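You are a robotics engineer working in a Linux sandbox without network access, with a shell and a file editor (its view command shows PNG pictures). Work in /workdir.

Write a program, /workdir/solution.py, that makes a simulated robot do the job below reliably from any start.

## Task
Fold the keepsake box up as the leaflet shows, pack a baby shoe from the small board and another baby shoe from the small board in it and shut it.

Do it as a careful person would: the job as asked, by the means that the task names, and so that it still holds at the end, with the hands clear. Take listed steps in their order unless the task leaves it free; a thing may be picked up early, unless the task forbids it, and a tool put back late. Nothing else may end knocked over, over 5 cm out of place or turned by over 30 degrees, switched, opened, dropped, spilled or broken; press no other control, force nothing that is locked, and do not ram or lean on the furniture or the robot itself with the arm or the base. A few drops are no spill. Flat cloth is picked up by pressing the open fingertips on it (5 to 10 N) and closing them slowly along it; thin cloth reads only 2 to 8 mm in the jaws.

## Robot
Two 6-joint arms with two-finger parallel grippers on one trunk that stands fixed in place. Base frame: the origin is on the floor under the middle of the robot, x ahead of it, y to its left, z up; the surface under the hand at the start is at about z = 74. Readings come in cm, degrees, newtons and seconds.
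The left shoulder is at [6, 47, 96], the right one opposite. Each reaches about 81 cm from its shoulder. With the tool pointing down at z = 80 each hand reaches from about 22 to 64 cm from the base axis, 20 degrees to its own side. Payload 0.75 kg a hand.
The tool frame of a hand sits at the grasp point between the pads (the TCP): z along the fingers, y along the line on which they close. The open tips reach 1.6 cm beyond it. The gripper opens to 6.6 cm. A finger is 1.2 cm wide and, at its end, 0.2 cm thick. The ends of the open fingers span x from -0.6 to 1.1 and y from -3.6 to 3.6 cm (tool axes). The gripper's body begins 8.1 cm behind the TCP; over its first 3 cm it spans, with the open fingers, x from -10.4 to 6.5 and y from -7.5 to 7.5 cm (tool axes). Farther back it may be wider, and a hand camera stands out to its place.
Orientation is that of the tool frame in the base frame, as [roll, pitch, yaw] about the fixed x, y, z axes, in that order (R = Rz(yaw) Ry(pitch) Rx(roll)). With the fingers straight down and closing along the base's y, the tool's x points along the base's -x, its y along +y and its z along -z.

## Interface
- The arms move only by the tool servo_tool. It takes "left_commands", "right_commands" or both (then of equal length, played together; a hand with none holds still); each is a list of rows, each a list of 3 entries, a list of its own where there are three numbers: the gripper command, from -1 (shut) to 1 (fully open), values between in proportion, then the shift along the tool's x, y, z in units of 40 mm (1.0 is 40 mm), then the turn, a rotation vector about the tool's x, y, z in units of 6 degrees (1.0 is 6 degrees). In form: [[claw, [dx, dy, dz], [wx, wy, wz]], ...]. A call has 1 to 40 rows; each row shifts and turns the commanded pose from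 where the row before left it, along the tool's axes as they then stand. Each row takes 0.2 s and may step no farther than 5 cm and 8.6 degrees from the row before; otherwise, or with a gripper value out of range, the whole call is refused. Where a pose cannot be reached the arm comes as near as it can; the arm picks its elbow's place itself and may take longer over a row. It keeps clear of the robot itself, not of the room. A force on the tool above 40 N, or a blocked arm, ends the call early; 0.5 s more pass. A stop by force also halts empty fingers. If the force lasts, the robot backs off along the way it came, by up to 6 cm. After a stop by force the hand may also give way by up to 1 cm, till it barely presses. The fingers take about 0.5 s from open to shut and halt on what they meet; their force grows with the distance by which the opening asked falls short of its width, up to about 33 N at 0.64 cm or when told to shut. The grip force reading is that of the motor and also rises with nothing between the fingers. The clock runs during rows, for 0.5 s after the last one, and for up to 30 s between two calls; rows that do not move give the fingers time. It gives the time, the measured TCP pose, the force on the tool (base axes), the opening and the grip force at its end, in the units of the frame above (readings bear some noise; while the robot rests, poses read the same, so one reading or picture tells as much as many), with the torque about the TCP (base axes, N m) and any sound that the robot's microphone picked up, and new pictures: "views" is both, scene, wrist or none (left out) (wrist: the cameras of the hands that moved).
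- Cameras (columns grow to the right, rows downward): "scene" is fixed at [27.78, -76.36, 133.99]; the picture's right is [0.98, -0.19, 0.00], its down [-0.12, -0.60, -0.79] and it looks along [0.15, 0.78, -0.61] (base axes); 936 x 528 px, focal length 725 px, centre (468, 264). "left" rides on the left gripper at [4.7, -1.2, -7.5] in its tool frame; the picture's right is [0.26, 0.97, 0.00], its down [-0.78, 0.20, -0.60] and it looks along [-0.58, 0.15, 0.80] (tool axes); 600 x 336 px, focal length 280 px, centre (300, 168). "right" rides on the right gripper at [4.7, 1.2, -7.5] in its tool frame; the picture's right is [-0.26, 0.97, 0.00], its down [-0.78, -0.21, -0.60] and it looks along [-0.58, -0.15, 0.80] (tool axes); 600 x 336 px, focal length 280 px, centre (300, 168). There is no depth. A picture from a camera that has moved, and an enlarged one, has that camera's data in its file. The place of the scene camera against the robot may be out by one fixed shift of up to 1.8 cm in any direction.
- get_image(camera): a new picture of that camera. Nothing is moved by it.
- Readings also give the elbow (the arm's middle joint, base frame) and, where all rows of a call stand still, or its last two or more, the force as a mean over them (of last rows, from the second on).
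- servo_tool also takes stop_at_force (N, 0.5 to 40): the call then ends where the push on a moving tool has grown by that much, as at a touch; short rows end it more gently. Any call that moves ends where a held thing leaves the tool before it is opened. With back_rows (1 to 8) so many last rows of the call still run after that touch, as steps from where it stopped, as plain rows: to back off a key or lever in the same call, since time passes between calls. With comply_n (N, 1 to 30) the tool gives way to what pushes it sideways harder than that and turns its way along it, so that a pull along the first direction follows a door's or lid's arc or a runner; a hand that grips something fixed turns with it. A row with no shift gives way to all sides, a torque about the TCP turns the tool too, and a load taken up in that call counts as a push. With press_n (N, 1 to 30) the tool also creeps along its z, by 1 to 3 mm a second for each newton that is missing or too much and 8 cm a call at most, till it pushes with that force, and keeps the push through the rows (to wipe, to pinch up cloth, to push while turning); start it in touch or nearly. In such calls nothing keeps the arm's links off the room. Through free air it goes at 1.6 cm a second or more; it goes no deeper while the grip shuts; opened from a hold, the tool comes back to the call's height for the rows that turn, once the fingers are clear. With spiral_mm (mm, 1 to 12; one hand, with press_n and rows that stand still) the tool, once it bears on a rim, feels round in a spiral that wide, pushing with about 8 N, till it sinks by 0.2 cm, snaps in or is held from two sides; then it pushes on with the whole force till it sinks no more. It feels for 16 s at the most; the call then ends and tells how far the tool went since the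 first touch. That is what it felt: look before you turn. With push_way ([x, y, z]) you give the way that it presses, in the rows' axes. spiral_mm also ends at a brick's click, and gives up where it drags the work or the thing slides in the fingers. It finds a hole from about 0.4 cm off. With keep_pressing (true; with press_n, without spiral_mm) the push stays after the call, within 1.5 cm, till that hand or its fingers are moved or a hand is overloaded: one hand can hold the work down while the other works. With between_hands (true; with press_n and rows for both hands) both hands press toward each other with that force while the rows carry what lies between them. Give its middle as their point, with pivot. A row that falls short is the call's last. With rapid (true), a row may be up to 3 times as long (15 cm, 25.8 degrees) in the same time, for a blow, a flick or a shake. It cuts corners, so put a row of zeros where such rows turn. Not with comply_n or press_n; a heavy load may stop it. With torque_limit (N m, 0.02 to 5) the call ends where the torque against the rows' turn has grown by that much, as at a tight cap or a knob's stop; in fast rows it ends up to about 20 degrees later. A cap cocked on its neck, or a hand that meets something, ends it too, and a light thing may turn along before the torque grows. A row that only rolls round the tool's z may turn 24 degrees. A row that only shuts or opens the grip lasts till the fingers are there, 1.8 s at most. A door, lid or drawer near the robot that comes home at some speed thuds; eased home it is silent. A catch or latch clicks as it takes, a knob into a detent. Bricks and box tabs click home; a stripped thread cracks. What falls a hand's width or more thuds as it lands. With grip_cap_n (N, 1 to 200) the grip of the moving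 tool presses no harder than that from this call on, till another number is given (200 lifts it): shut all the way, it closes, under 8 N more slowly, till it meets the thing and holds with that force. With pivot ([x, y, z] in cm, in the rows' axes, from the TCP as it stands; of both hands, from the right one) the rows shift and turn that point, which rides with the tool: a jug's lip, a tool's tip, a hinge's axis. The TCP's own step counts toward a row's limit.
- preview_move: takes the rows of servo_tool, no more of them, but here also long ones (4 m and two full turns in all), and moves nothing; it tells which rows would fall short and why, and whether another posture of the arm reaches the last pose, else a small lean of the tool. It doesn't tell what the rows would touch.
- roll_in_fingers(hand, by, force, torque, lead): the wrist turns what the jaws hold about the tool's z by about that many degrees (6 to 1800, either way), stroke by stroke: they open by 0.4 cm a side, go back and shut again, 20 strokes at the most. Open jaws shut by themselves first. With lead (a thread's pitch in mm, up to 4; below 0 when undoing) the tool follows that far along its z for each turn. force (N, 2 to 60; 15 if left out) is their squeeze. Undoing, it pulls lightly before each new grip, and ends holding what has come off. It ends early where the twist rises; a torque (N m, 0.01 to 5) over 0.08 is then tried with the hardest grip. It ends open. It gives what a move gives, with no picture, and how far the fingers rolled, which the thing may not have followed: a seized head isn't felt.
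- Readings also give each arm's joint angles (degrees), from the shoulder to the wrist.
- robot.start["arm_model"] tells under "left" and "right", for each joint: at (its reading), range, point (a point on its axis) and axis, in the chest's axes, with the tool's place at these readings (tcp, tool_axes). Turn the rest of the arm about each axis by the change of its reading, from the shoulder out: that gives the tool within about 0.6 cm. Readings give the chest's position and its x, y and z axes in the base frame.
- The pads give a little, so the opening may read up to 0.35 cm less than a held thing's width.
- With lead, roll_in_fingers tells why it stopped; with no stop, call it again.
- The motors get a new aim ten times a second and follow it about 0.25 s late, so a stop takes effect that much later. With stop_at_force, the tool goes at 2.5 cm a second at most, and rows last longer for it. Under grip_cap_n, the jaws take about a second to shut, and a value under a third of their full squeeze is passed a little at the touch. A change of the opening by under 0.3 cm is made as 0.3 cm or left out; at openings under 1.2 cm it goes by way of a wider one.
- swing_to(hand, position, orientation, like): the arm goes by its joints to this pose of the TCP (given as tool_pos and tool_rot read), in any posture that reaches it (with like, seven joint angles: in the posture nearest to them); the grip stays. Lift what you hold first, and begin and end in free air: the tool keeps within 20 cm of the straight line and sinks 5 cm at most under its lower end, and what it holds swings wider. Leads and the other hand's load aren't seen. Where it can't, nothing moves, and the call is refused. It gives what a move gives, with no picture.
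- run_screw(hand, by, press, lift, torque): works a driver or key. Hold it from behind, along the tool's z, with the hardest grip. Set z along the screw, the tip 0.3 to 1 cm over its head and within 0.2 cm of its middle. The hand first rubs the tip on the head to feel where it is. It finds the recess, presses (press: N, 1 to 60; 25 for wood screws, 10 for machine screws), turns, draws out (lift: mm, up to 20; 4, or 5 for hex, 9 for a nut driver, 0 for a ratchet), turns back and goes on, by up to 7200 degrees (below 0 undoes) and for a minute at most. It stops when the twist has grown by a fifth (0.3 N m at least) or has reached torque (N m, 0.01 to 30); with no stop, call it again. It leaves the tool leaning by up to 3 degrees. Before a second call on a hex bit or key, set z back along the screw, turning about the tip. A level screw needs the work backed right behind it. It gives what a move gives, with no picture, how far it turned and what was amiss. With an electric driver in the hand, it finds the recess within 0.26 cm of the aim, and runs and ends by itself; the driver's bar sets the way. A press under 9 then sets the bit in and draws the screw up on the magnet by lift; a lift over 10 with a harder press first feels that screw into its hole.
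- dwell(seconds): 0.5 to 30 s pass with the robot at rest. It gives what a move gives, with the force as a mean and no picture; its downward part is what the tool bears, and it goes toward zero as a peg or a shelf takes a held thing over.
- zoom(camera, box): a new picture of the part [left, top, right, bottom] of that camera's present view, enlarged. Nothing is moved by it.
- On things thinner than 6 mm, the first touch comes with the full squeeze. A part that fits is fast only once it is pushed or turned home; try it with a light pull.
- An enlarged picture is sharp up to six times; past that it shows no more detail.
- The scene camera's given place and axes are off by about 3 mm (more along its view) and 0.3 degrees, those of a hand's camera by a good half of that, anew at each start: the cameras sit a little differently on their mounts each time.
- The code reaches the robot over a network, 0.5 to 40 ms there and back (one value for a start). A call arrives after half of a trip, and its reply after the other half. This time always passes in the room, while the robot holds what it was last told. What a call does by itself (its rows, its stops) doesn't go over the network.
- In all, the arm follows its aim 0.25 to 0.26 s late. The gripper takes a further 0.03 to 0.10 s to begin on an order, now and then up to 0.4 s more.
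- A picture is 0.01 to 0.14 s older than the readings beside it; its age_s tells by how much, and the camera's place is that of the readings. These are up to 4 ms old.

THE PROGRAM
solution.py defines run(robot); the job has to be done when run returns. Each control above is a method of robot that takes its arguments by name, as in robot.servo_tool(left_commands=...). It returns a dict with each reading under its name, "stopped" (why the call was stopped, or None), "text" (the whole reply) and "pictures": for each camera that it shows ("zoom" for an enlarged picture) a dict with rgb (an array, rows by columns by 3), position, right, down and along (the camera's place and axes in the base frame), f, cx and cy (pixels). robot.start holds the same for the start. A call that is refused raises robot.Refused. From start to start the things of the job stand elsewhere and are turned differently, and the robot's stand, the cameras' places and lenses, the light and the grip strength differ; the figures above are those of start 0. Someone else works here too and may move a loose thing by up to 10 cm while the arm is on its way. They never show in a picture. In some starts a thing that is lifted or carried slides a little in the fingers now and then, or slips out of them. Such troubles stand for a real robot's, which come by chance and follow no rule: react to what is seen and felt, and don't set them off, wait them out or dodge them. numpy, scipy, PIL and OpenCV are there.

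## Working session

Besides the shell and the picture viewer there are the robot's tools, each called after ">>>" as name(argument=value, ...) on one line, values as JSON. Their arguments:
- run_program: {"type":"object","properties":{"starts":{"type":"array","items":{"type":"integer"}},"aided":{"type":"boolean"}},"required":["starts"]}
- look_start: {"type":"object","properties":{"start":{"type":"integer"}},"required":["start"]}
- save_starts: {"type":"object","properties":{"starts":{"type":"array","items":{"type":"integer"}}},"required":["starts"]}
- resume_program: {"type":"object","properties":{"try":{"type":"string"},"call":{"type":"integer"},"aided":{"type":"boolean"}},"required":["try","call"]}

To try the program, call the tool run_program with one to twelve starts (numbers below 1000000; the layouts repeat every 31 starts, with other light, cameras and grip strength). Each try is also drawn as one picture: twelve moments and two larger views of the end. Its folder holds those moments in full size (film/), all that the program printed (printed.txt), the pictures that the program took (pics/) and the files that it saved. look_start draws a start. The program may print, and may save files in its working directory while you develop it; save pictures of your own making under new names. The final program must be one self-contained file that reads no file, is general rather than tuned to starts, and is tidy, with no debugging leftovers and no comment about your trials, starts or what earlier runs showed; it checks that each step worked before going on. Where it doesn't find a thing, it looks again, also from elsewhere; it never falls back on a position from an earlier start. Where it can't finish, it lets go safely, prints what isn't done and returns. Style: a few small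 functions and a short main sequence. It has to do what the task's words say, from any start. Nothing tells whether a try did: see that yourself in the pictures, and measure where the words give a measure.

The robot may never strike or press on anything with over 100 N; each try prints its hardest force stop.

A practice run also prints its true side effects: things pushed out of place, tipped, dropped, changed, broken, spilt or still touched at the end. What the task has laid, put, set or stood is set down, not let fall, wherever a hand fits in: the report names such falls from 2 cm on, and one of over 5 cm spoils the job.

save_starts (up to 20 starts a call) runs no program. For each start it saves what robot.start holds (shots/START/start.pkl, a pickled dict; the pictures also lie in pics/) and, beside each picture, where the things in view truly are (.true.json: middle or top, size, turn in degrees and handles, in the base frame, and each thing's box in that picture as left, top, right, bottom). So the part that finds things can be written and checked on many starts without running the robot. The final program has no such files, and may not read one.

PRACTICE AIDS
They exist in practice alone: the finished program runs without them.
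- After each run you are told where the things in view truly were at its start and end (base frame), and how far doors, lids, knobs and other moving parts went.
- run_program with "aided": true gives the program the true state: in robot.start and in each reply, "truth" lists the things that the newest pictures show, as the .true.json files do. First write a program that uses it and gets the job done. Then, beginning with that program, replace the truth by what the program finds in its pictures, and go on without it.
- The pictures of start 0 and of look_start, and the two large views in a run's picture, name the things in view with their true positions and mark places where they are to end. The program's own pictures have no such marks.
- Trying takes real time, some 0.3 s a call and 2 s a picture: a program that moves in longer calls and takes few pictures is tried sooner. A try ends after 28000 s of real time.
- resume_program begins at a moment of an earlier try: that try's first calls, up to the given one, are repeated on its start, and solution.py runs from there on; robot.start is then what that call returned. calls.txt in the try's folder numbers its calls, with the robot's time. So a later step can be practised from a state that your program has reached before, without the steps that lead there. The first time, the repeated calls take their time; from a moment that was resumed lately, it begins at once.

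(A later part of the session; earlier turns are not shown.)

View /workdir/tmp/a.png

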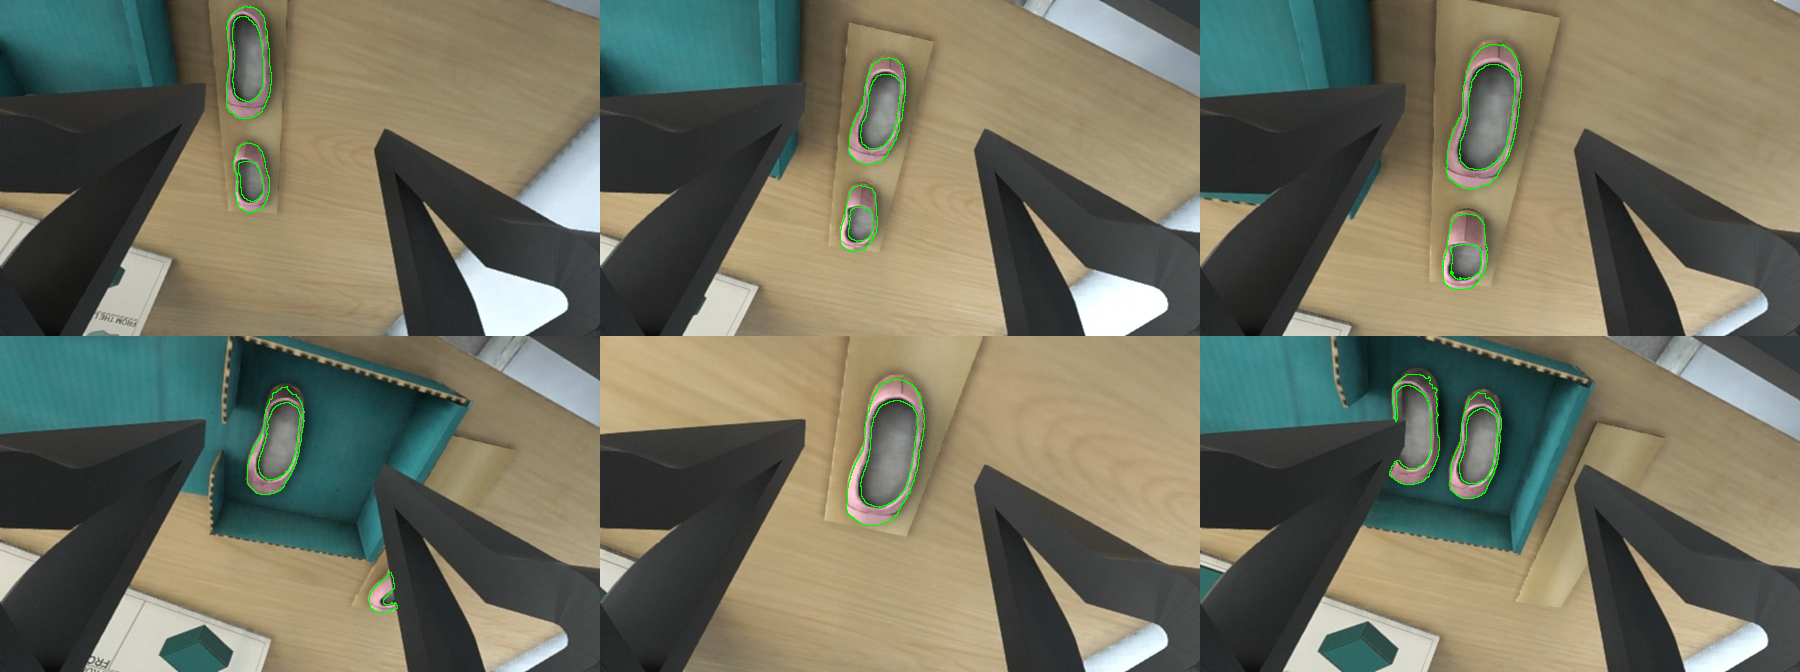

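```bash
cd /workdir; ls; ls src dev; wc -l src/*.py; cat dev/b.sh; cat src/core.py
```

```text
dev
pics
runs
shots
solution.py
src
start0
tmp
dev:
b.sh
base.py
e1.py
e2.py
e3.py
e4.py
e5.py
e6.py
e7.py
e8.py
fake.py
fit0.py
fit1.py
geom.py
l.sh
load.py
mk.sh
mont.py
pinch_ear.txt
res.sh
show.py
srch.py
steps_ctx6.py
t.sh

src:
core.py
devhead.py
devmain.py
look.py
m1.py
m2.py
m3.py
model.py
shoes.py
steps.py
vision.py
x1.py
x2.py
x3.py
x4.py
x5.py
x6.py
x7.py
  257 src/core.py
   41 src/devhead.py
   36 src/devmain.py
   76 src/look.py
    6 src/m1.py
    5 src/m2.py
    3 src/m3.py
   87 src/model.py
  102 src/shoes.py
  379 src/steps.py
  203 src/vision.py
   23 src/x1.py
   41 src/x2.py
   17 src/x3.py
   18 src/x4.py
    8 src/x5.py
    7 src/x6.py
    3 src/x7.py
 1312 total
#!/bin/bash
cd /workdir; cat src/core.py src/model.py src/vision.py src/look.py src/devhead.py src/steps.py src/shoes.py src/devmain.py "$@" > solution.py; python3 -c "import solution"
from functools import lru_cache

import cv2
import numpy as np
from scipy.ndimage import map_coordinates
from scipy.spatial.transform import Rotation

X, Y, UP = np.eye(3)
TABLE = 74.0
OPEN = 6.6
TIP = np.array([0.3, 0, 1.6])                    # middle of the shut fingertips, tool frame
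LAG = np.array([.25, .48, .41, .14, .1, .25])    # degrees by which friction holds each joint back
GIVE = np.array([.7, .2, .28, .7, .42, 2.])      # degrees by which each joint yields per N m
JOINTS = [0, 1, 3, 4, 5, 6]


class Failure(Exception):
    """A step of the job could not be completed."""


# ---------------------------------------------------------------- geometry

def unit(v):
    return np.asarray(v, float) / np.linalg.norm(v)


def rot(v):
    """Rotation matrix of a rotation vector in degrees."""
    return cv2.Rodrigues(np.radians(np.asarray(v, float)))[0]


def rotvec(R):
    return Rotation.from_matrix(R).as_rotvec(degrees=True)


def pose(p, R=np.eye(3)):
    T = np.eye(4)
    T[:3, :3], T[:3, 3] = R, p
    return T


def about(point, v):
    """Turn by the rotation vector v about an axis through point."""
    R = rot(v)
    return pose(point - R @ point, R)


def apply(T, p):
    return np.asarray(p, float) @ T[:3, :3].T + T[:3, 3]


def frame(z, x):
    """Tool orientation with the fingers along z and the hand camera on the side x."""
    z = unit(z)
    x = unit(x - z * np.dot(x, z))
    return np.column_stack([x, np.cross(z, x), z])


def leaning(toward, degrees, camera):
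    """Fingers down, the wrist leaning toward a level direction."""
    return rot(degrees * np.cross(UP, unit(toward))) @ frame(-UP, camera)


def tool(p, R, offset=0):
    """TCP pose that puts the fingertips, or a point offset from them, at p."""
    return pose(np.asarray(p, float) - R @ (TIP + offset), R)


def blend(A, B, s):
    turn = rotvec(A[:3, :3].T @ B[:3, :3])
    return pose(A[:3, 3] + s * (B[:3, 3] - A[:3, 3]), A[:3, :3] @ rot(s * turn))


def gap(A, B):
    """Distance and angle between two poses."""
    return np.linalg.norm(B[:3, 3] - A[:3, 3]), np.linalg.norm(rotvec(A[:3, :3].T @ B[:3, :3]))


# ---------------------------------------------------------------- arms

class Chain:
    """Kinematics of one arm."""

    def __init__(self, start, side):
        model, chest = start['arm_model'][side], np.array(start['chest position'])
        self.at = np.array(model['at'])[JOINTS]
        self.limits = np.array(model['range'])[JOINTS].T
        self.points = np.array(model['point'])[JOINTS] + chest
        self.axes = np.array([unit(model['axis'][i]) for i in JOINTS])
        axes = Rotation.from_matrix(np.transpose(model['tool_axes'])).as_matrix()
        self.home = pose(model['tcp'] + chest, axes)

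    def jacobian(self, q):
        T, points, axes = np.eye(4), [], []
        for point, axis, angle in zip(self.points, self.axes, q - self.at):
            points.append(apply(T, point))
            axes.append(T[:3, :3] @ axis)
            T = T @ about(point, axis * angle)
        T = T @ self.home
        return T, np.vstack([np.cross(axes, T[:3, 3] - points).T, np.transpose(axes)])

    def forward(self, q):
        return self.jacobian(q)[0]

    def inverse(self, G, q):
        """Joint angles near q for the pose G, and the miss that remains."""
        for _ in range(40):
            T, J = self.jacobian(q)
            error = np.r_[G[:3, 3] - T[:3, 3], 20 * cv2.Rodrigues(G[:3, :3] @ T[:3, :3].T)[0].ravel()]
            if np.abs(error).max() < 2e-3:
                break
            J[3:] *= 20
            step = np.degrees(np.linalg.solve(J.T @ J + .3 * np.eye(6), J.T @ error))
            q = np.clip(q + step * min(1, 25 / np.abs(step).max()), *self.limits)
        return q, np.abs(error).max()

    def solve(self, G):
        """Joint angles for the pose G with the elbow up and the wrist bent down."""
        out = G[:3, 3] - 20 * G[:3, 2] - self.points[1]
        waist = self.axes[0][2] * np.degrees(np.arctan2(out[1], out[0]))
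        spin = rotvec(frame(G[:3, 2], -out * [1, 1, 0] - 30 * UP).T @ G[:3, :3])[2]
        tries = [self.inverse(G, np.array([waist, 25, 80, 0, 60, np.clip(s * spin, -170, 170)])) for s in (1, -1)]
        return min(tries, key=lambda t: (t[1] > .05, t[0][4] < 0, abs(t[0][3])))


class Arm:
    """Queues the rows of one arm, with allowance for its joint offsets, friction and give."""

    def __init__(self, rig, side):
        self.rig, self.side = rig, side
        self.sign = 1 if side == 'left' else -1
        self.chain = Chain(rig.start, side)
        self.offsets, self.mount = np.zeros((2, 6))
        self.width = self.reading('grip_width')
        self.free = True
        self.rows = []
        self.reset()

    def reset(self):
        self.way, self.bend, self.load, self.lead = np.zeros(6), np.zeros(6), np.zeros(3), np.zeros(3)
        self.aim = self.joints()

    def reading(self, name):
        return self.rig.last[f'{self.side}_{name}']

    def joints(self):
        """Joint readings, refined by the finer reading of the TCP."""
        q = np.array(self.reading('joint angles'))[JOINTS]
        T, J = self.chain.jacobian(q)
        J, error = J[:3], self.reading('tool_pos') - T[:3, 3]
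        return q + np.degrees(J.T @ np.linalg.solve(J @ J.T + 10 * np.eye(3), error))

    def pose(self):
        return self.chain.forward(self.joints() + self.offsets)

    def goal(self):
        return self.chain.forward(self.aim + self.offsets)

    def command(self):
        lag = LAG + [0, .008 * self.aim[1], 0, 0, 0, 0]
        return self.chain.forward(self.aim + self.bend + lag * self.way)

    def row(self, q, load, width):
        T, J = self.chain.jacobian(q)
        bend = GIVE * (J.T @ np.r_[load, np.cross(T[:3, :3] @ TIP, load)]) / 100
        before, q = self.command(), q - self.offsets
        self.way = np.clip(self.way + (q + bend - self.aim - self.bend) / .06, -1, 1)
        self.aim, self.bend, self.load, self.width = q, bend, load, width
        after = self.command()
        count = int(np.max(np.divide(gap(before, after), [4.8, 8.4]))) + 1
        for i in range(count):
            D = np.linalg.inv(blend(before, after, i / count)) @ blend(before, after, (i + 1) / count)
            self.rows.append([min(1., 2 * width / OPEN - 1), (D[:3, 3] / 4).tolist(), (rotvec(D[:3, :3]) / 6).tolist()])

    def to(self, G, load=None, width=None, step=2.5, turn=5, rows=1):
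        """Queue a straight move; load is the force that the fingertips exert at its end."""
        A, load0, width0 = self.goal(), self.load, self.width
        load = load0 if load is None else load * np.ones(3)
        width = width0 if width is None else width
        distance, angle = gap(A, G)
        count = max(rows, int(max(distance / step, angle / turn, np.linalg.norm(load - load0) / 4)) + 1)
        for s in np.arange(1, count + 1) / count:
            q, miss = self.chain.inverse(blend(A, G, s), self.aim + self.offsets)
            if miss > .5:
                raise Failure(f'the {self.side} hand cannot reach {np.round(G[:3, 3])}')
            self.row(q, load0 + s * (load - load0), width0 + s * (width - width0))
        return self

    def shift(self, by, **how):
        return self.to(pose(by) @ self.goal(), **how)

    def stay(self, **how):
        return self.to(self.goal(), **how)

    def swing(self, G, width=None):
        """Queue a move by the joints through free air."""
        q0, (q1, miss) = self.aim + self.offsets, self.chain.solve(G)
        if miss > .5:
            raise Failure(f'the {self.side} hand cannot reach {np.round(G[:3, 3])}')
        path = np.linspace(q0, q1, 21)
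        poses = [self.chain.forward(q) for q in path]
        steps = np.array([gap(a, b) for a, b in zip(poses, poses[1:])]) / [3.2, 6]
        cost = np.r_[0, np.cumsum(np.maximum(steps.max(1), np.abs(q1 - q0).max() / 160 + 1e-6))]
        for c in np.linspace(0, cost[-1], int(cost[-1]) + 2)[1:]:
            s = np.interp(c, cost, np.linspace(0, 1, 21))
            self.row(q0 + s * (q1 - q0), np.zeros(3), self.width if width is None else width)
        return self

    def go(self, **options):
        return self.rig.go(**options)

    def follow(self, G, axes=np.eye(3), **how):
        """Move to G against a load; what is missing along the given axes is made up in the next moves."""
        self.free = False
        self.to(pose(self.lead) @ G, **how).go()
        miss = apply(G, TIP) - apply(self.pose(), TIP)
        self.lead = np.clip((self.lead + .7 * miss) @ np.transpose(axes), -1.2, 1.2) @ axes


class Rig:
    """Both arms and the cameras."""

    def __init__(self, robot):
        self.robot = robot
        self.start = self.last = robot.start
        self.heard = []
        self.left, self.right = self.arms = Arm(self, 'left'), Arm(self, 'right')

    def go(self, **options):
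        """Play the queued rows of both arms together; False if they ended because a held thing left the jaws."""
        moving = [arm for arm in self.arms if arm.rows]
        count = max(len(arm.rows) for arm in moving)
        rows = {}
        for arm in moving:
            still = [arm.rows[-1][0], [0, 0, 0], [0, 0, 0]]
            rows[f'{arm.side}_commands'], arm.rows = arm.rows + [still] * (count - len(arm.rows)), []
        for i in range(0, count, 40):
            self.last = self.robot.servo_tool(**{key: r[i:i + 40] for key, r in rows.items()}, **options)
            self.heard += ['click'] * self.last['text'].count('click')
            if self.last['stopped']:
                for arm in moving:
                    arm.reset()
                if 'left the tool' in self.last['stopped']:
                    return False
                raise Failure(f"a move was stopped: {self.last['stopped']}")
        for arm in moving:
            if arm.free and not arm.load.any():
                arm.aim = arm.joints()
        return True

    def wait(self, seconds):
        self.last = self.robot.dwell(seconds=seconds)

    def picture(self, camera):
        return self.robot.get_image(camera=camera)['pictures'][camera]
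```

```bash
cd /workdir; cat src/model.py src/look.py
```

```text
# ---------------------------------------------------------------- the box
# Flat blank, base in the middle: x leads to the far side wall, y to the front wall.

CARD = 0.3


def mirrored(half):
    return half + [(-x, y) for x, y in half[::-1]]


def blank_panels():
    """Each panel's parent, a point of its crease, the way out from the crease, and its outline."""
    panels = {
        'base': (None, None, None, mirrored([(8.15, 8.15), (8.15, -8.15)])),
        'front': ('base', (0, 8.15), Y, mirrored([(8.28, 13.66), (8.28, 8.15)])),
        'top': ('front', (0, 13.66), Y, mirrored([(7.9, 14.34), (7.9, 13.66)])),
        'inner': ('top', (0, 14.34), Y, mirrored([(7.57, 19.78), (7.9, 14.34)])),
        'back': ('base', (0, -8.15), -Y, mirrored([(8.28, -8.15), (8.28, -13.66)])),
        'lid': ('back', (0, -13.66), -Y, mirrored([(7.8, -13.66), (7.8, -28.97)])),
        'flap': ('lid', (0, -28.97), -Y, mirrored([(7.4, -28.97), (6.1, -33.5)])),
    }
    wing = [(7.8, -14.2), (9, -14.4), (10.3, -15.7), (11.5, -17.3), (12.45, -19.2), (12.45, -26.3), (7.8, -28.1)]
    ear = [(8.48, 7.8), (8.48, 13.75), (12.4, 13.75), (13.45, 11.9), (13.45, 7.8)]
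    for side, s in (('far', 1), ('near', -1)):
        wall = [(8.15, 7.8), (13.65, 7.8), (13.65, -7.8), (8.15, -7.8)]
        panels[f'{side} wall'] = ('base', (s * 8.15, 0), s * X, [(s * x, y) for x, y in wall])
        panels[f'{side} wing'] = ('lid', (s * 7.8, -22.75), s * X, [(s * x, y) for x, y in wing])
        for end, e in (('front', 1), ('back', -1)):
            outline = [(s * x, e * y) for x, y in ear]
            panels[f'{side} {end} ear'] = (f'{side} wall', (s * 11, e * 7.8), e * Y, outline)
    return panels


def rim(outline):
    """Points along the longer sides of an outline, and the way out at each."""
    points, outward = [], []
    for a, b in zip(outline, np.roll(outline, -1, 0)):
        length, out = np.linalg.norm(b - a), unit(np.cross(b - a, UP))
        for s in np.linspace(.4, length - .4, int(length / .6) * (length > 1.5)):
            points.append(a + (b - a) * s / length)
            outward.append(out * np.sign(out @ (a - outline.mean(0))))
    return np.array(points), np.array(outward)


PANELS = blank_panels()
EARS = [name for name in PANELS if name.endswith(' ear')]
OUTLINES = {name: np.insert(np.array(panel[3], float), 2, 0, axis=1) for name, panel in PANELS.items()}
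RIMS = {name: rim(outline) for name, outline in OUTLINES.items()}


def placed(x, y, yaw):
    return pose([x, y, TABLE], rot(yaw * UP))


def crease(name):
    """A point of a panel's crease, the way out from it and the panel's length, in the flat blank."""
    _, point, out, outline = PANELS[name]
    return np.array([*point, CARD / 2]), out, np.max((np.array(outline) - point) @ out[:2])


@lru_cache(500)
def hinge(name, angle):
    point, out, _ = crease(name)
    return about(point, angle * np.cross(out, UP))


class Box:
    """Where the box stands (x, y, yaw) and how far each crease is folded."""

    def __init__(self, place):
        self.place = np.array(place, float)
        self.angles = {name: 0. for name in PANELS if name != 'base'}
        self.locked = set()

    def frame(self, name='base', angle=None):
        """Takes points of a panel from the flat blank to the robot's frame."""
        if name == 'base':
            return placed(*self.place)
        return self.frame(PANELS[name][0]) @ hinge(name, self.angles[name] if angle is None else angle)

    def frames(self):
        frames = {'base': self.frame()}
        for name, angle in self.angles.items():
            frames[name] = frames[PANELS[name][0]] @ hinge(name, angle)
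        return frames


# ---------------------------------------------------------------- finding the box

# Poses from which the hands look at the flat blank to calibrate the arms: x, y of the left and of the right
# hand, height over the table, the side of the left camera in degrees from x, and the lean away from it.
SURVEY = [(36, 16, -26, 21, 90, 0), (44, 11, -20, 11, 60, -15), (28, 10, -19, 12, 150, -5),
          (35, 10, -19, 22, 195, 12), (39, 9, -19, 14, 245, -5)]


def hand_views(rig):
    """Pictures from the hands that are not at work."""
    rig.wait(.5)
    return [View(rig.picture(arm.side), arm) for arm in rig.arms if arm.free and not arm.load.any()]


def spot_box(view):
    """The flat blank as the scene camera sees it, or None."""
    rows, columns = np.nonzero(view.card)
    points = view.on_level(np.column_stack([columns, rows]), TABLE)
    points = points[(np.abs(points[:, 0] - 40) < 25) & (np.abs(points[:, 1] + 5) < 45)]
    if len(points) < 1500:
        return None
    box, middle = Box([0, 0, 0]), np.median(points, 0)
    search(box, [view], [[*(middle + rot(yaw * UP) @ (5 * Y))[:2], yaw] for yaw in range(-60, 61, 30)])
    return box


def survey(rig):
    """Look at the flat blank from all round with both hands."""
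    views = []
    for x, *across, height, azimuth, lean in SURVEY:
        for arm, y in zip(rig.arms, across):
            side = rot(arm.sign * azimuth * UP) @ X
            arm.swing(tool([x, y, TABLE + height], leaning(-side, lean, side)), OPEN)
        rig.go()
        views += hand_views(rig)
    return views


def find_box(rig):
    """Find the flat blank, and calibrate the arms on it."""
    view = View(rig.start['pictures']['scene'])
    for _ in range(4):
        box, views = spot_box(view), survey(rig)
        box = box or spot_box(views[0]) or spot_box(views[1])
        if box:
            misses = calibrate(box, views)
            for arm in rig.arms:
                arm.reset()
            note('calibrated', len(misses), np.mean(np.abs(misses) < 2), box.place, *[arm.offsets for arm in rig.arms])
            if len(misses) > 400 and np.mean(np.abs(misses) < 2) > .8:
                return box
        view = View(rig.picture('scene'))
    raise Failure('the flat box was not found')


def park(arm, box):
    """Queue a move to the arm's own side, from where its camera overlooks the box."""
    x, y, _ = box.place
    y = np.clip(y + 24, 14, 30) if arm.side == 'left' else np.clip(y - 33, -40, -26)
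    return arm.swing(tool([np.clip(x - 4, 29, 42), y, TABLE + 21], frame(-UP, arm.sign * Y)), OPEN)


def look(rig, box, *names):
    """Measure where the box stands and how far its creases are folded; the named ones have just been worked on."""
    views = hand_views(rig)
    search(box, views, [box.place])
    for _ in range(2):
        for name in names:
            sweep(box, views, name)
        search(box, views, [box.place])
        raised = [name for name, angle in box.angles.items() if name not in box.locked
                  and (angle < 30 < box.angles[PANELS[name][0]] if name in EARS else angle > 3)]
        edges = fit(box, views, raised)
        if not names:
            break
    return views, edges
```

```bash
cd /workdir; cat src/steps.py
```

```text
# ---------------------------------------------------------------- basic moves

def between(stages):
    """The moves that lead through a table of stages, whose last column counts them."""
    return [row[:-1] for a, b in zip(stages, stages[1:]) for row in np.linspace(a, b, b[-1] + 1)[1:]]


def hover(arm, G, width, height=8):
    """Queue a move to a place above the pose G."""
    return arm.swing(pose(height * UP) @ G, width)


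def approach(rig, box, arm, target, width, height=8):
    """Hover over the pose that target() gives, and follow the box if it is no longer there."""
    for _ in range(4):
        G = target()
        hover(arm, G, width, height).go()
        if all(each.free for each in rig.arms):
            look(rig, box)
        if gap(G, target())[0] < 1.5:
            return target()
    raise Failure('the box does not stay in place')


def withdraw(arm, height=8):
    """Queue a move off the work, straight up."""
    arm.shift(apply(arm.pose(), TIP) - apply(arm.goal(), TIP), load=0)
    arm.free, arm.lead = True, np.zeros(3)
    return arm.shift(height * UP, step=1.5)


def stand_back(rig, box, *names):
    """Take both hands off the work and look at it."""
    for arm in rig.arms:
        if not arm.free:
            withdraw(arm)
        park(arm, box)
    rig.go()
    look(rig, box, *names)


def press(arm, G, force):
    """Queue a gentle landing at the pose G that ends with the given push."""
    arm.free = False
    arm.to(pose(1.5 * UP) @ G, step=2).to(pose(.1 * UP) @ G, step=.5)
    return arm.stay(load=-force * UP, rows=3)


def touching(arm, p):
    """Pose of the shut fingertips at p, leaning toward the shoulder as far as the reach demands."""
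    home = (arm.chain.points[1] - p) * [1, 1, 0]
    return tool(p, leaning(home, np.interp(np.linalg.norm(home), [46, 54, 64], [0, 20, 31]), home))


def hold(rig, box, arm, spot, lean=None, force=13):
    """Press the shut fingertips on a spot of the flat card; with a lean, they leave room for the other hand."""
    def target():
        B = box.frame()
        p, side = apply(B, [*spot, CARD]), arm.sign * B[:3, 1]
        return touching(arm, p) if lean is None else tool(p, leaning(side, lean, -side))
    press(arm, approach(rig, box, arm, target, 0), force).go()


def drag(rig, box, place):
    """Slide the flat box to a place under the fingertips of both hands."""
    halfway = placed(*(box.place + place) / 2)
    for arm, v in zip(rig.arms, (11, -19)):
        hold(rig, box, arm, (np.clip(36 - apply(halfway, v * Y)[0], -4, 4), v), force=11)
    spots = [apply(np.linalg.inv(box.frame()) @ arm.pose(), TIP)[:2] for arm in rig.arms]
    start, change = box.place, place - box.place
    count = int(max(np.linalg.norm(change[:2]) / 3, abs(change[2]) / 8)) + 1
    for share in np.arange(1, count + 5) / count:
        box.place = start + min(share, 1) * change
        goals = [apply(box.frame(), [*spot, CARD + .1]) for spot in spots]
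        for arm, p in zip(rig.arms, goals):
            arm.to(touching(arm, p + arm.lead), rows=4)
        rig.go()
        misses = [(p - apply(arm.pose(), TIP)) * [1, 1, 0] for arm, p in zip(rig.arms, goals)]
        note('drag', *misses, *[np.array(a.reading('ft_force')) for a in rig.arms], truth(rig.last).get('place'))
        if share >= 1 and np.abs(misses).max() < .3:
            break
        for arm, miss in zip(rig.arms, misses):
            arm.lead = np.clip(arm.lead + .8 * miss, -1.5, 1.5)


def carry(rig, box, place):
    """Take a side wall in the right hand's jaws and slide the box to a place."""
    arm, ACT = rig.right, ['near wall', 'far wall', 'near back ear', 'near front ear']
    grip = tool([-8.15 if box.angles['near wall'] > 70 else 8.15, 0, 3.5], leaning(-Y, 20, Y))
    G = approach(rig, box, arm, lambda: box.frame() @ grip, 4.5, 6)
    arm.to(G, step=1.5).go()
    arm.free = False
    arm.to(G, width=0, rows=6)
    box.place = place
    arm.to(box.frame() @ grip, step=2, turn=3).stay(rows=2).go()
    arm.stay(width=4, rows=4).go()


def move_box(rig, box, place):
    """Bring the box to the place (x, y, yaw) at which the next step is within reach."""
    for count in range(5):
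        if np.all(np.abs(box.place - place) < np.array([.8, 1.2, 3.5]) * (1 + count / 4)):
            return
        (carry if box.angles['far wall'] > 70 else drag)(rig, box, np.array(place, float))
        stand_back(rig, box)
    raise Failure('the box does not slide into place')


def insist(rig, box, action, done, what):
    """Repeat an action until the pictures show that it has worked."""
    for count in range(5):
        try:
            action(count)
        except Failure as trouble:
            note('TROUBLE', trouble)
            for arm in rig.arms:
                arm.rows = []
                arm.reset()
        if done():
            return
    raise Failure(what)


# ---------------------------------------------------------------- folding

# Stages of raising a panel: its angle; tilt, roll and yaw of the hand; push toward the crease; how far
# the fingertip is in from the edge and along it; and the number of moves.
WALK_UNDER = [(0, 4, 0, 11, 8, 0, 0, 0), (.6, 4, 0, 11, 8, 0, 0, 1), (1.15, 4, 24, 11, 8, 0, 0, 5),
              (1.15, 10, 24, -9, 8, 0, 0, 2), (1.15, 10, 4, -9, 8, 0, 0, 4), (1.15, 10, 4, 11, 8, 0, 0, 2),
              (1.15, 14, 24, 11, 8, 0, 0, 4), (2.6, 14, 24, 0, 8, 0, 0, 2)]
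LIFT = [(21, 17, 18, 0, 6, 0, 0, 4), (35, 17, 18, 0, 5, 0, 0, 2)]
SWING_UP = LIFT + [(55, 15, 20, 0, 2, .4, 0, 2), (90, 3, 24, 0, 0, 1, 1.2, 3)]
FLAP_UP = LIFT + [(55, 19, 14, 0, 2, .4, 0, 2), (95, 22, 8, 0, 0, 1, 0, 3)]
CURL_UP = [(15, 22, 16, 0, 5, 0, 0, 3), (40, 38, 12, 0, 2, .5, 0, 4), (100, 25, 8, 0, 0, 1, -4, 7), (178, 25, 0, 0, 0, 1, -4.5, 8)]
NARROWING = {'flap': ([50, 110], [OPEN, 3]), 'inner': ([110, 165], [OPEN, 4])}     # angles, and the opening at each
FRONT = ('front', 'top', 'inner')
LOCKED = {'front': 90, 'top': 81, 'inner': 99, 'far wall': 90, 'near wall': 90, 'far front ear': 90, 'near front ear': 90}


def springback(angle):
    """The angle at which a crease comes to rest after it was bent to the given one."""
    return max(0, .66 * angle - 10)


def curled(angle):
    """How a bend of the inner wall's edge is shared among the three creases of the front."""
    front = np.interp(angle, [0, 40, 100, 116, 150, 180], [0, 25, 85, 91, 91, 84])
    inner = np.interp(angle, [0, 40, 100, 116], [0, 7, 7, 12])
    return dict(front=front, top=angle - front - inner, inner=inner)


def raise_panel(box, arm, name, lean, along, stages):
    """Walk one fingertip under the edge of a panel that lies on the table, and swing the panel up.

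    The corners of the fingertip lift the cut edge in turn by friction, while the hand rolls toward `lean`
    and back, until the finger is under the card.
    """
    point, out, span = crease(name)
    edge = point + span * out + along * lean - CARD / 2 * UP
    B = box.frame()[:3, :3]
    upright = frame(-UP, -lean)
    outer = upright.T @ out / 2
    shares = curled if name == 'inner' else lambda angle: {name: angle}
    per_cm = 1 / (1 + .63 * (name == 'inner')) * 5.5 / span
    drop = gone = 0
    before = dict(box.angles)

    def opening():
        return np.interp(sum(box.angles[panel] for panel in shares(0)), *NARROWING.get(name, ([0], [OPEN])))

    def tip(T):
        return apply(T, TIP + opening() * outer) - abs(T[2, 0]) / 2 * UP

    def hand(angle, tilt, roll, yaw, inset, aside=0):
        box.angles.update(shares(angle))
        p = apply(box.frame(name), edge - inset * out + aside * lean) + (drop + max(0, angle - 90) / 400) * UP
        R = B @ rot(yaw * np.cross(lean, out)) @ rot(tilt * np.cross(UP, out)) @ rot(roll * np.cross(UP, lean)) @ upright
        return pose(p - tip(pose(0, R)), R)

    start = sum(before[panel] for panel in shares(0))
    walk = [(angle * per_cm, *rest) for angle, *rest in WALK_UNDER]
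    moves = between(walk + stages)
    if start < 4:
        G = hand(0, 4, 0, 11, -1)
        press(hover(arm, G, OPEN), G, 1.5).go(); log('down', arm, box, [name])
        drop = tip(arm.pose())[2] - TABLE
        arm.to(hand(0, 4, 0, 11, 0), load=-2 * B @ out - 2 * UP, step=.3).stay(load=-8 * B @ out - 2 * UP, rows=3).go(); log('push', arm, box, list(shares(0)))
    else:
        moves = [[*move[:4], 0, max(move[5], .8), move[6]] for move in moves if move[0] > max(2, start - 20)]
        G = hand(*moves[0][:4], -1.5, moves[0][6])
        hover(arm, G, opening()).to(G, step=1.5).go()
    for angle, tilt, roll, yaw, push, inset, aside in moves:
        G = hand(angle, tilt, roll, yaw, inset + gone * min(1, push / 4), aside)
        R = box.frame(name)[:3, :3]
        load = R @ (np.interp(angle, [0, 40, 135, 150], [0, 4, 4, 4 if name == 'inner' else 13]) * UP - push * out)
        axes = [R[:, 2], R @ out] if angle > 90 and name != 'inner' else [R[:, 2]]
        arm.follow(G, axes, load=load, width=opening(), step=.8, turn=3, rows=2)
        ahead = (push > 3) * (tip(G) - tip(arm.pose())) @ R @ out * (not FAKE)
        gone += .6 * ahead
        if ahead > .65 or gone > 1.5:
            log(f'LOST {angle:.1f} {tilt:.0f} {roll:.0f} {yaw:.0f} ahead{ahead:.2f} g{gone:.2f}', arm, box, list(shares(0)))
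            box.angles.update(before)
            raise Failure(f'the finger slipped off the {name}')
        if VERB and angle<25: t=tip(arm.pose())-tip(G); print(f"{angle:.1f} t{tilt:.0f} r{roll:.0f} y{yaw:.0f} | a={truth(arm.rig.last).get(name,-9):.1f} z={tip(arm.pose())[2]-TABLE:.2f} dz={t[2]:.2f} dr={t@B@out:.2f} da={t@B@lean:.2f} g={gone:.2f} lead={arm.lead[2]:.2f} rot{rotvec(arm.pose()[:3,:3]@G[:3,:3].T)} F{np.array(arm.reading('ft_force'))}")
        if np.isclose(angle, walk[-1][0]) and name != 'inner':
            log(f'walked g{gone:.2f}', arm, box, [name])
            box.place[:2] -= (gone - .2) * (B @ out)[:2]
            gone = .2
    for _ in range(4 * (name != 'inner')):
        arm.follow(G, axes, rows=8)
    log(f'peak{angle:.0f} lead{arm.lead@R[:,2]:.2f} miss{(tip(arm.pose())-tip(G))@R[:,2]:.2f}', arm, box, list(shares(0)))
    peaks = shares(angle)
    for angle in np.linspace(angle, springback(angle) - 10 - 30 * (name == 'inner'), 7)[1:]:
        arm.to(hand(angle, tilt, roll, 0, np.clip(angle / 60 - .7, 0, 1), aside), load=0, width=opening(), step=1.2)
    withdraw(arm).go()
    box.angles.update({panel: springback(peak) for panel, peak in peaks.items()})


def fold_wall(rig, box, side):
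    left, right = rig.arms
    name = f'{side} wall'
    arm, other, place, spot = (right, left, [35, -9, 0], (0, 1.5)) if side == 'far' else (left, right, [40.5, -8.2, -12], (1, -2))

    def action(count):
        move_box(rig, box, place)
        hold(rig, box, other, spot, 30)
        look(rig, box)
        peak = 153 + 6 * (box.angles[name] > 60)
        raise_panel(box, arm, name, arm.sign * Y, 2, SWING_UP + [(peak, 6, 26, 0, 0, 1, 2, 7)])
        box.angles.update({ear: -18 for ear in EARS if ear.startswith(side)})

    def done():
        stand_back(rig, box, name)
        return box.angles[name] > 83

    insist(rig, box, action, done, f'the {name} is not up')


def turn_ear(box, arm, side, end, peak):
    """Take an ear in the jaws from above and turn it in about its crease."""
    s, e = (1 if side == 'far' else -1), (1 if end == 'front' else -1)
    name, wall = f'{side} {end} ear', f'{side} wall'
    spot = np.array([s * 11.1, e * 11.5, CARD / 2])
    start = box.angles[name]
    grip = tool(spot, frame(-s * X + .1 * (s + e > 0) * Y, s * e * Y))
    jaws = box.frame(name) @ grip
    hover(arm, jaws, OPEN, 6).to(jaws, step=1.5).go(); log('around', arm, box, [name, wall])
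    arm.free = False
    arm.to(jaws, width=0, rows=8).stay(rows=2).go(); log('clamp', arm, box, [name, wall])
    for angle in np.linspace(start, peak, 20)[1:]:
        arm.to(box.frame(name, angle) @ grip, turn=8)
    arm.go(); arm.rig.wait(7); log(f'peak{peak:.0f}', arm, box, [name, wall])
    for angle in np.linspace(peak, springback(peak), 10)[1:]:
        arm.to(box.frame(name, angle) @ grip, turn=8)
    arm.stay(width=4, rows=3).go(); log('open', arm, box, [name, wall])
    box.angles[name] = springback(peak)
    withdraw(arm, 6).go()


def fold_ear(rig, box, side, end):
    left, right = rig.arms
    name = f'{side} {end} ear'
    arm, other, spot = {'near back ear': (right, left, (0, 12)), 'near front ear': (left, right, (0, -12)),
                        'far front ear': (right, left, (-3, 18)), 'far back ear': (right, left, (-2, 12))}[name]

    def action(count):
        move_box(rig, box, [38, -4.5, 0] if side == 'near' else [33.5, -15.5, 0])
        hold(rig, box, other, spot, 14)
        look(rig, box)
        turn_ear(box, arm, side, end, 155)

    def done():
        stand_back(rig, box, name)
        return box.angles[name] > 76

    insist(rig, box, action, done, f'the {name} is not folded in')


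ALL=['front', 'top', 'inner','far wall','near wall','far front ear','near front ear','tilt']


def roll_over(rig, box):
    """Turn the top of the front wall in over the ears and pinch it until its tabs click into the floor."""
    arm, B = rig.left, box.frame()
    outward = B[:3, 1]

    def jaws(front, top, inner, spot, backed, clear=0):
        box.angles.update(front=front, top=top, inner=inner)
        inside = apply(box.frame('inner'), [-4, spot, -clear])
        behind = apply(box.frame('front'), [-4, 8 + min(4, inside[2] - TABLE - np.interp(inner, [10, 60], [1, 0])), -.15])
        outside = backed * behind + (1 - backed) * (inside + 5.4 * outward - 3.6 * UP)
        across = unit(outside - inside)
        R = rot(-np.interp(front + top + inner, [150, 230], [0, 10]) * across) @ frame(np.cross(across, B[:3, 0]), -B[:3, 0])
        return dict(G=tool((outside + inside) / 2, R), width=np.linalg.norm(outside - inside))

    found = [box.angles[name] for name in FRONT]
    first = jaws(*found, 18.6, 0, 1.5)
    hover(arm, first['G'], first['width'], 5).to(**first, step=1.5).go(); log('over', arm, box, ALL)
    stages = [  # angles of the three creases, spot on the inner wall, share of the outer finger, push inward and down, moves
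        (*found, 18.6, 0, 0, 0, 0), (70, 60, 5, 18.6, 0, 2, 1, 2), (80, 75, 8, 18.6, 0, 3, 2, 2), (82, 85, 10, 18.6, 1, 3, 4, 2),
        (90, 88, 10, 18.6, 1, 4, 5, 2), (90, 95, 40, 18.8, 1, 2, 5, 3), (90, 97, 60, 19.2, 1, 0, 6, 3)]
    for *where, inward, down in between(stages):
        arm.follow(**jaws(*where), load=-inward * outward - down * UP, step=.7, turn=3)
        log(f'roll{np.array(where)} lead{arm.lead}', arm, box, ALL)
    rig.heard = []
    G = tool(apply(B, [-4, 7.8, 1.1]), arm.goal()[:3, :3])
    for twist in (0, 0, 4, -4, 0):
        arm.to(G @ pose(0, rot(twist * UP)), width=0, load=6 * outward + 3 * UP, rows=6).go(); log('pinch', arm, box, ALL)
        if arm.reading('grip_width') < 1.15 and not twist:
            break
    arm.stay(load=0, rows=3).go(grip_cap_n=7); log('light', arm, box, ALL)
    for down in (6, 10, 14, 18):
        if len(rig.heard) > 1 or apply(arm.pose(), TIP)[2] < TABLE + .5:
            break
        arm.stay(load=-down * UP, rows=4).go(); log('down', arm, box, ALL)
    arm.stay(width=4, load=0, rows=3).go(grip_cap_n=200); log('open', arm, box, ALL)
    box.angles.update(LOCKED if rig.heard or FAKE else dict(front=60, top=70, inner=30))
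    withdraw(arm, 7).go()


def fold_front(rig, box):
    left, right = rig.arms

    def steady():
        move_box(rig, box, [35, -8.5, 0])
        hold(rig, box, right, (2.4, -2.3), 20)
        look(rig, box)

    def curl(count):
        steady()
        raise_panel(box, left, 'inner', X, 1, CURL_UP)

    def is_curled():
        stand_back(rig, box, 'front', 'top')
        return box.angles['front'] > 30 or FAKE

    def latch(count):
        hold(rig, box, right, (2.4, -2.3), 20)
        look(rig, box)
        roll_over(rig, box)

    def is_latched():
        stand_back(rig, box, *FRONT)
        return box.angles['front'] > 79

    insist(rig, box, curl, is_curled, 'the front wall is not up')
    insist(rig, box, latch, is_latched, 'the front wall is not locked')
    box.angles.update(LOCKED)
    box.locked.update(LOCKED)


def fold_lid_edge(rig, box, name):
    left, right = rig.arms
    wing = SWING_UP + [(160, 6, 26, 0, 0, 1, 1.5, 7)]
    place, lean, stages, least = {'far wing': ([33, 7, 0], -Y, wing, 86), 'near wing': ([32.5, 5.4, 21], -Y, wing, 86),
                                  'flap': ([32, 6.5, 8], X, FLAP_UP, 42)}[name]

    def action(count):
        move_box(rig, box, place)
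        hold(rig, box, left, (0, -18), 33, force=16)
        look(rig, box)
        raise_panel(box, right, name, lean, -.5, stages)

    def done():
        stand_back(rig, box, name)
        return box.angles[name] > least

    insist(rig, box, action, done, f'the {name} is not up')


def fold_tray(rig, box):
    for side in ('far', 'near'):
        fold_wall(rig, box, side)
    note('STAGE sides')
    for side, end in (('near', 'back'), ('near', 'front'), ('far', 'front'), ('far', 'back')):
        fold_ear(rig, box, side, end)
    note('STAGE ears')
    fold_front(rig, box)
    note('STAGE front')
```

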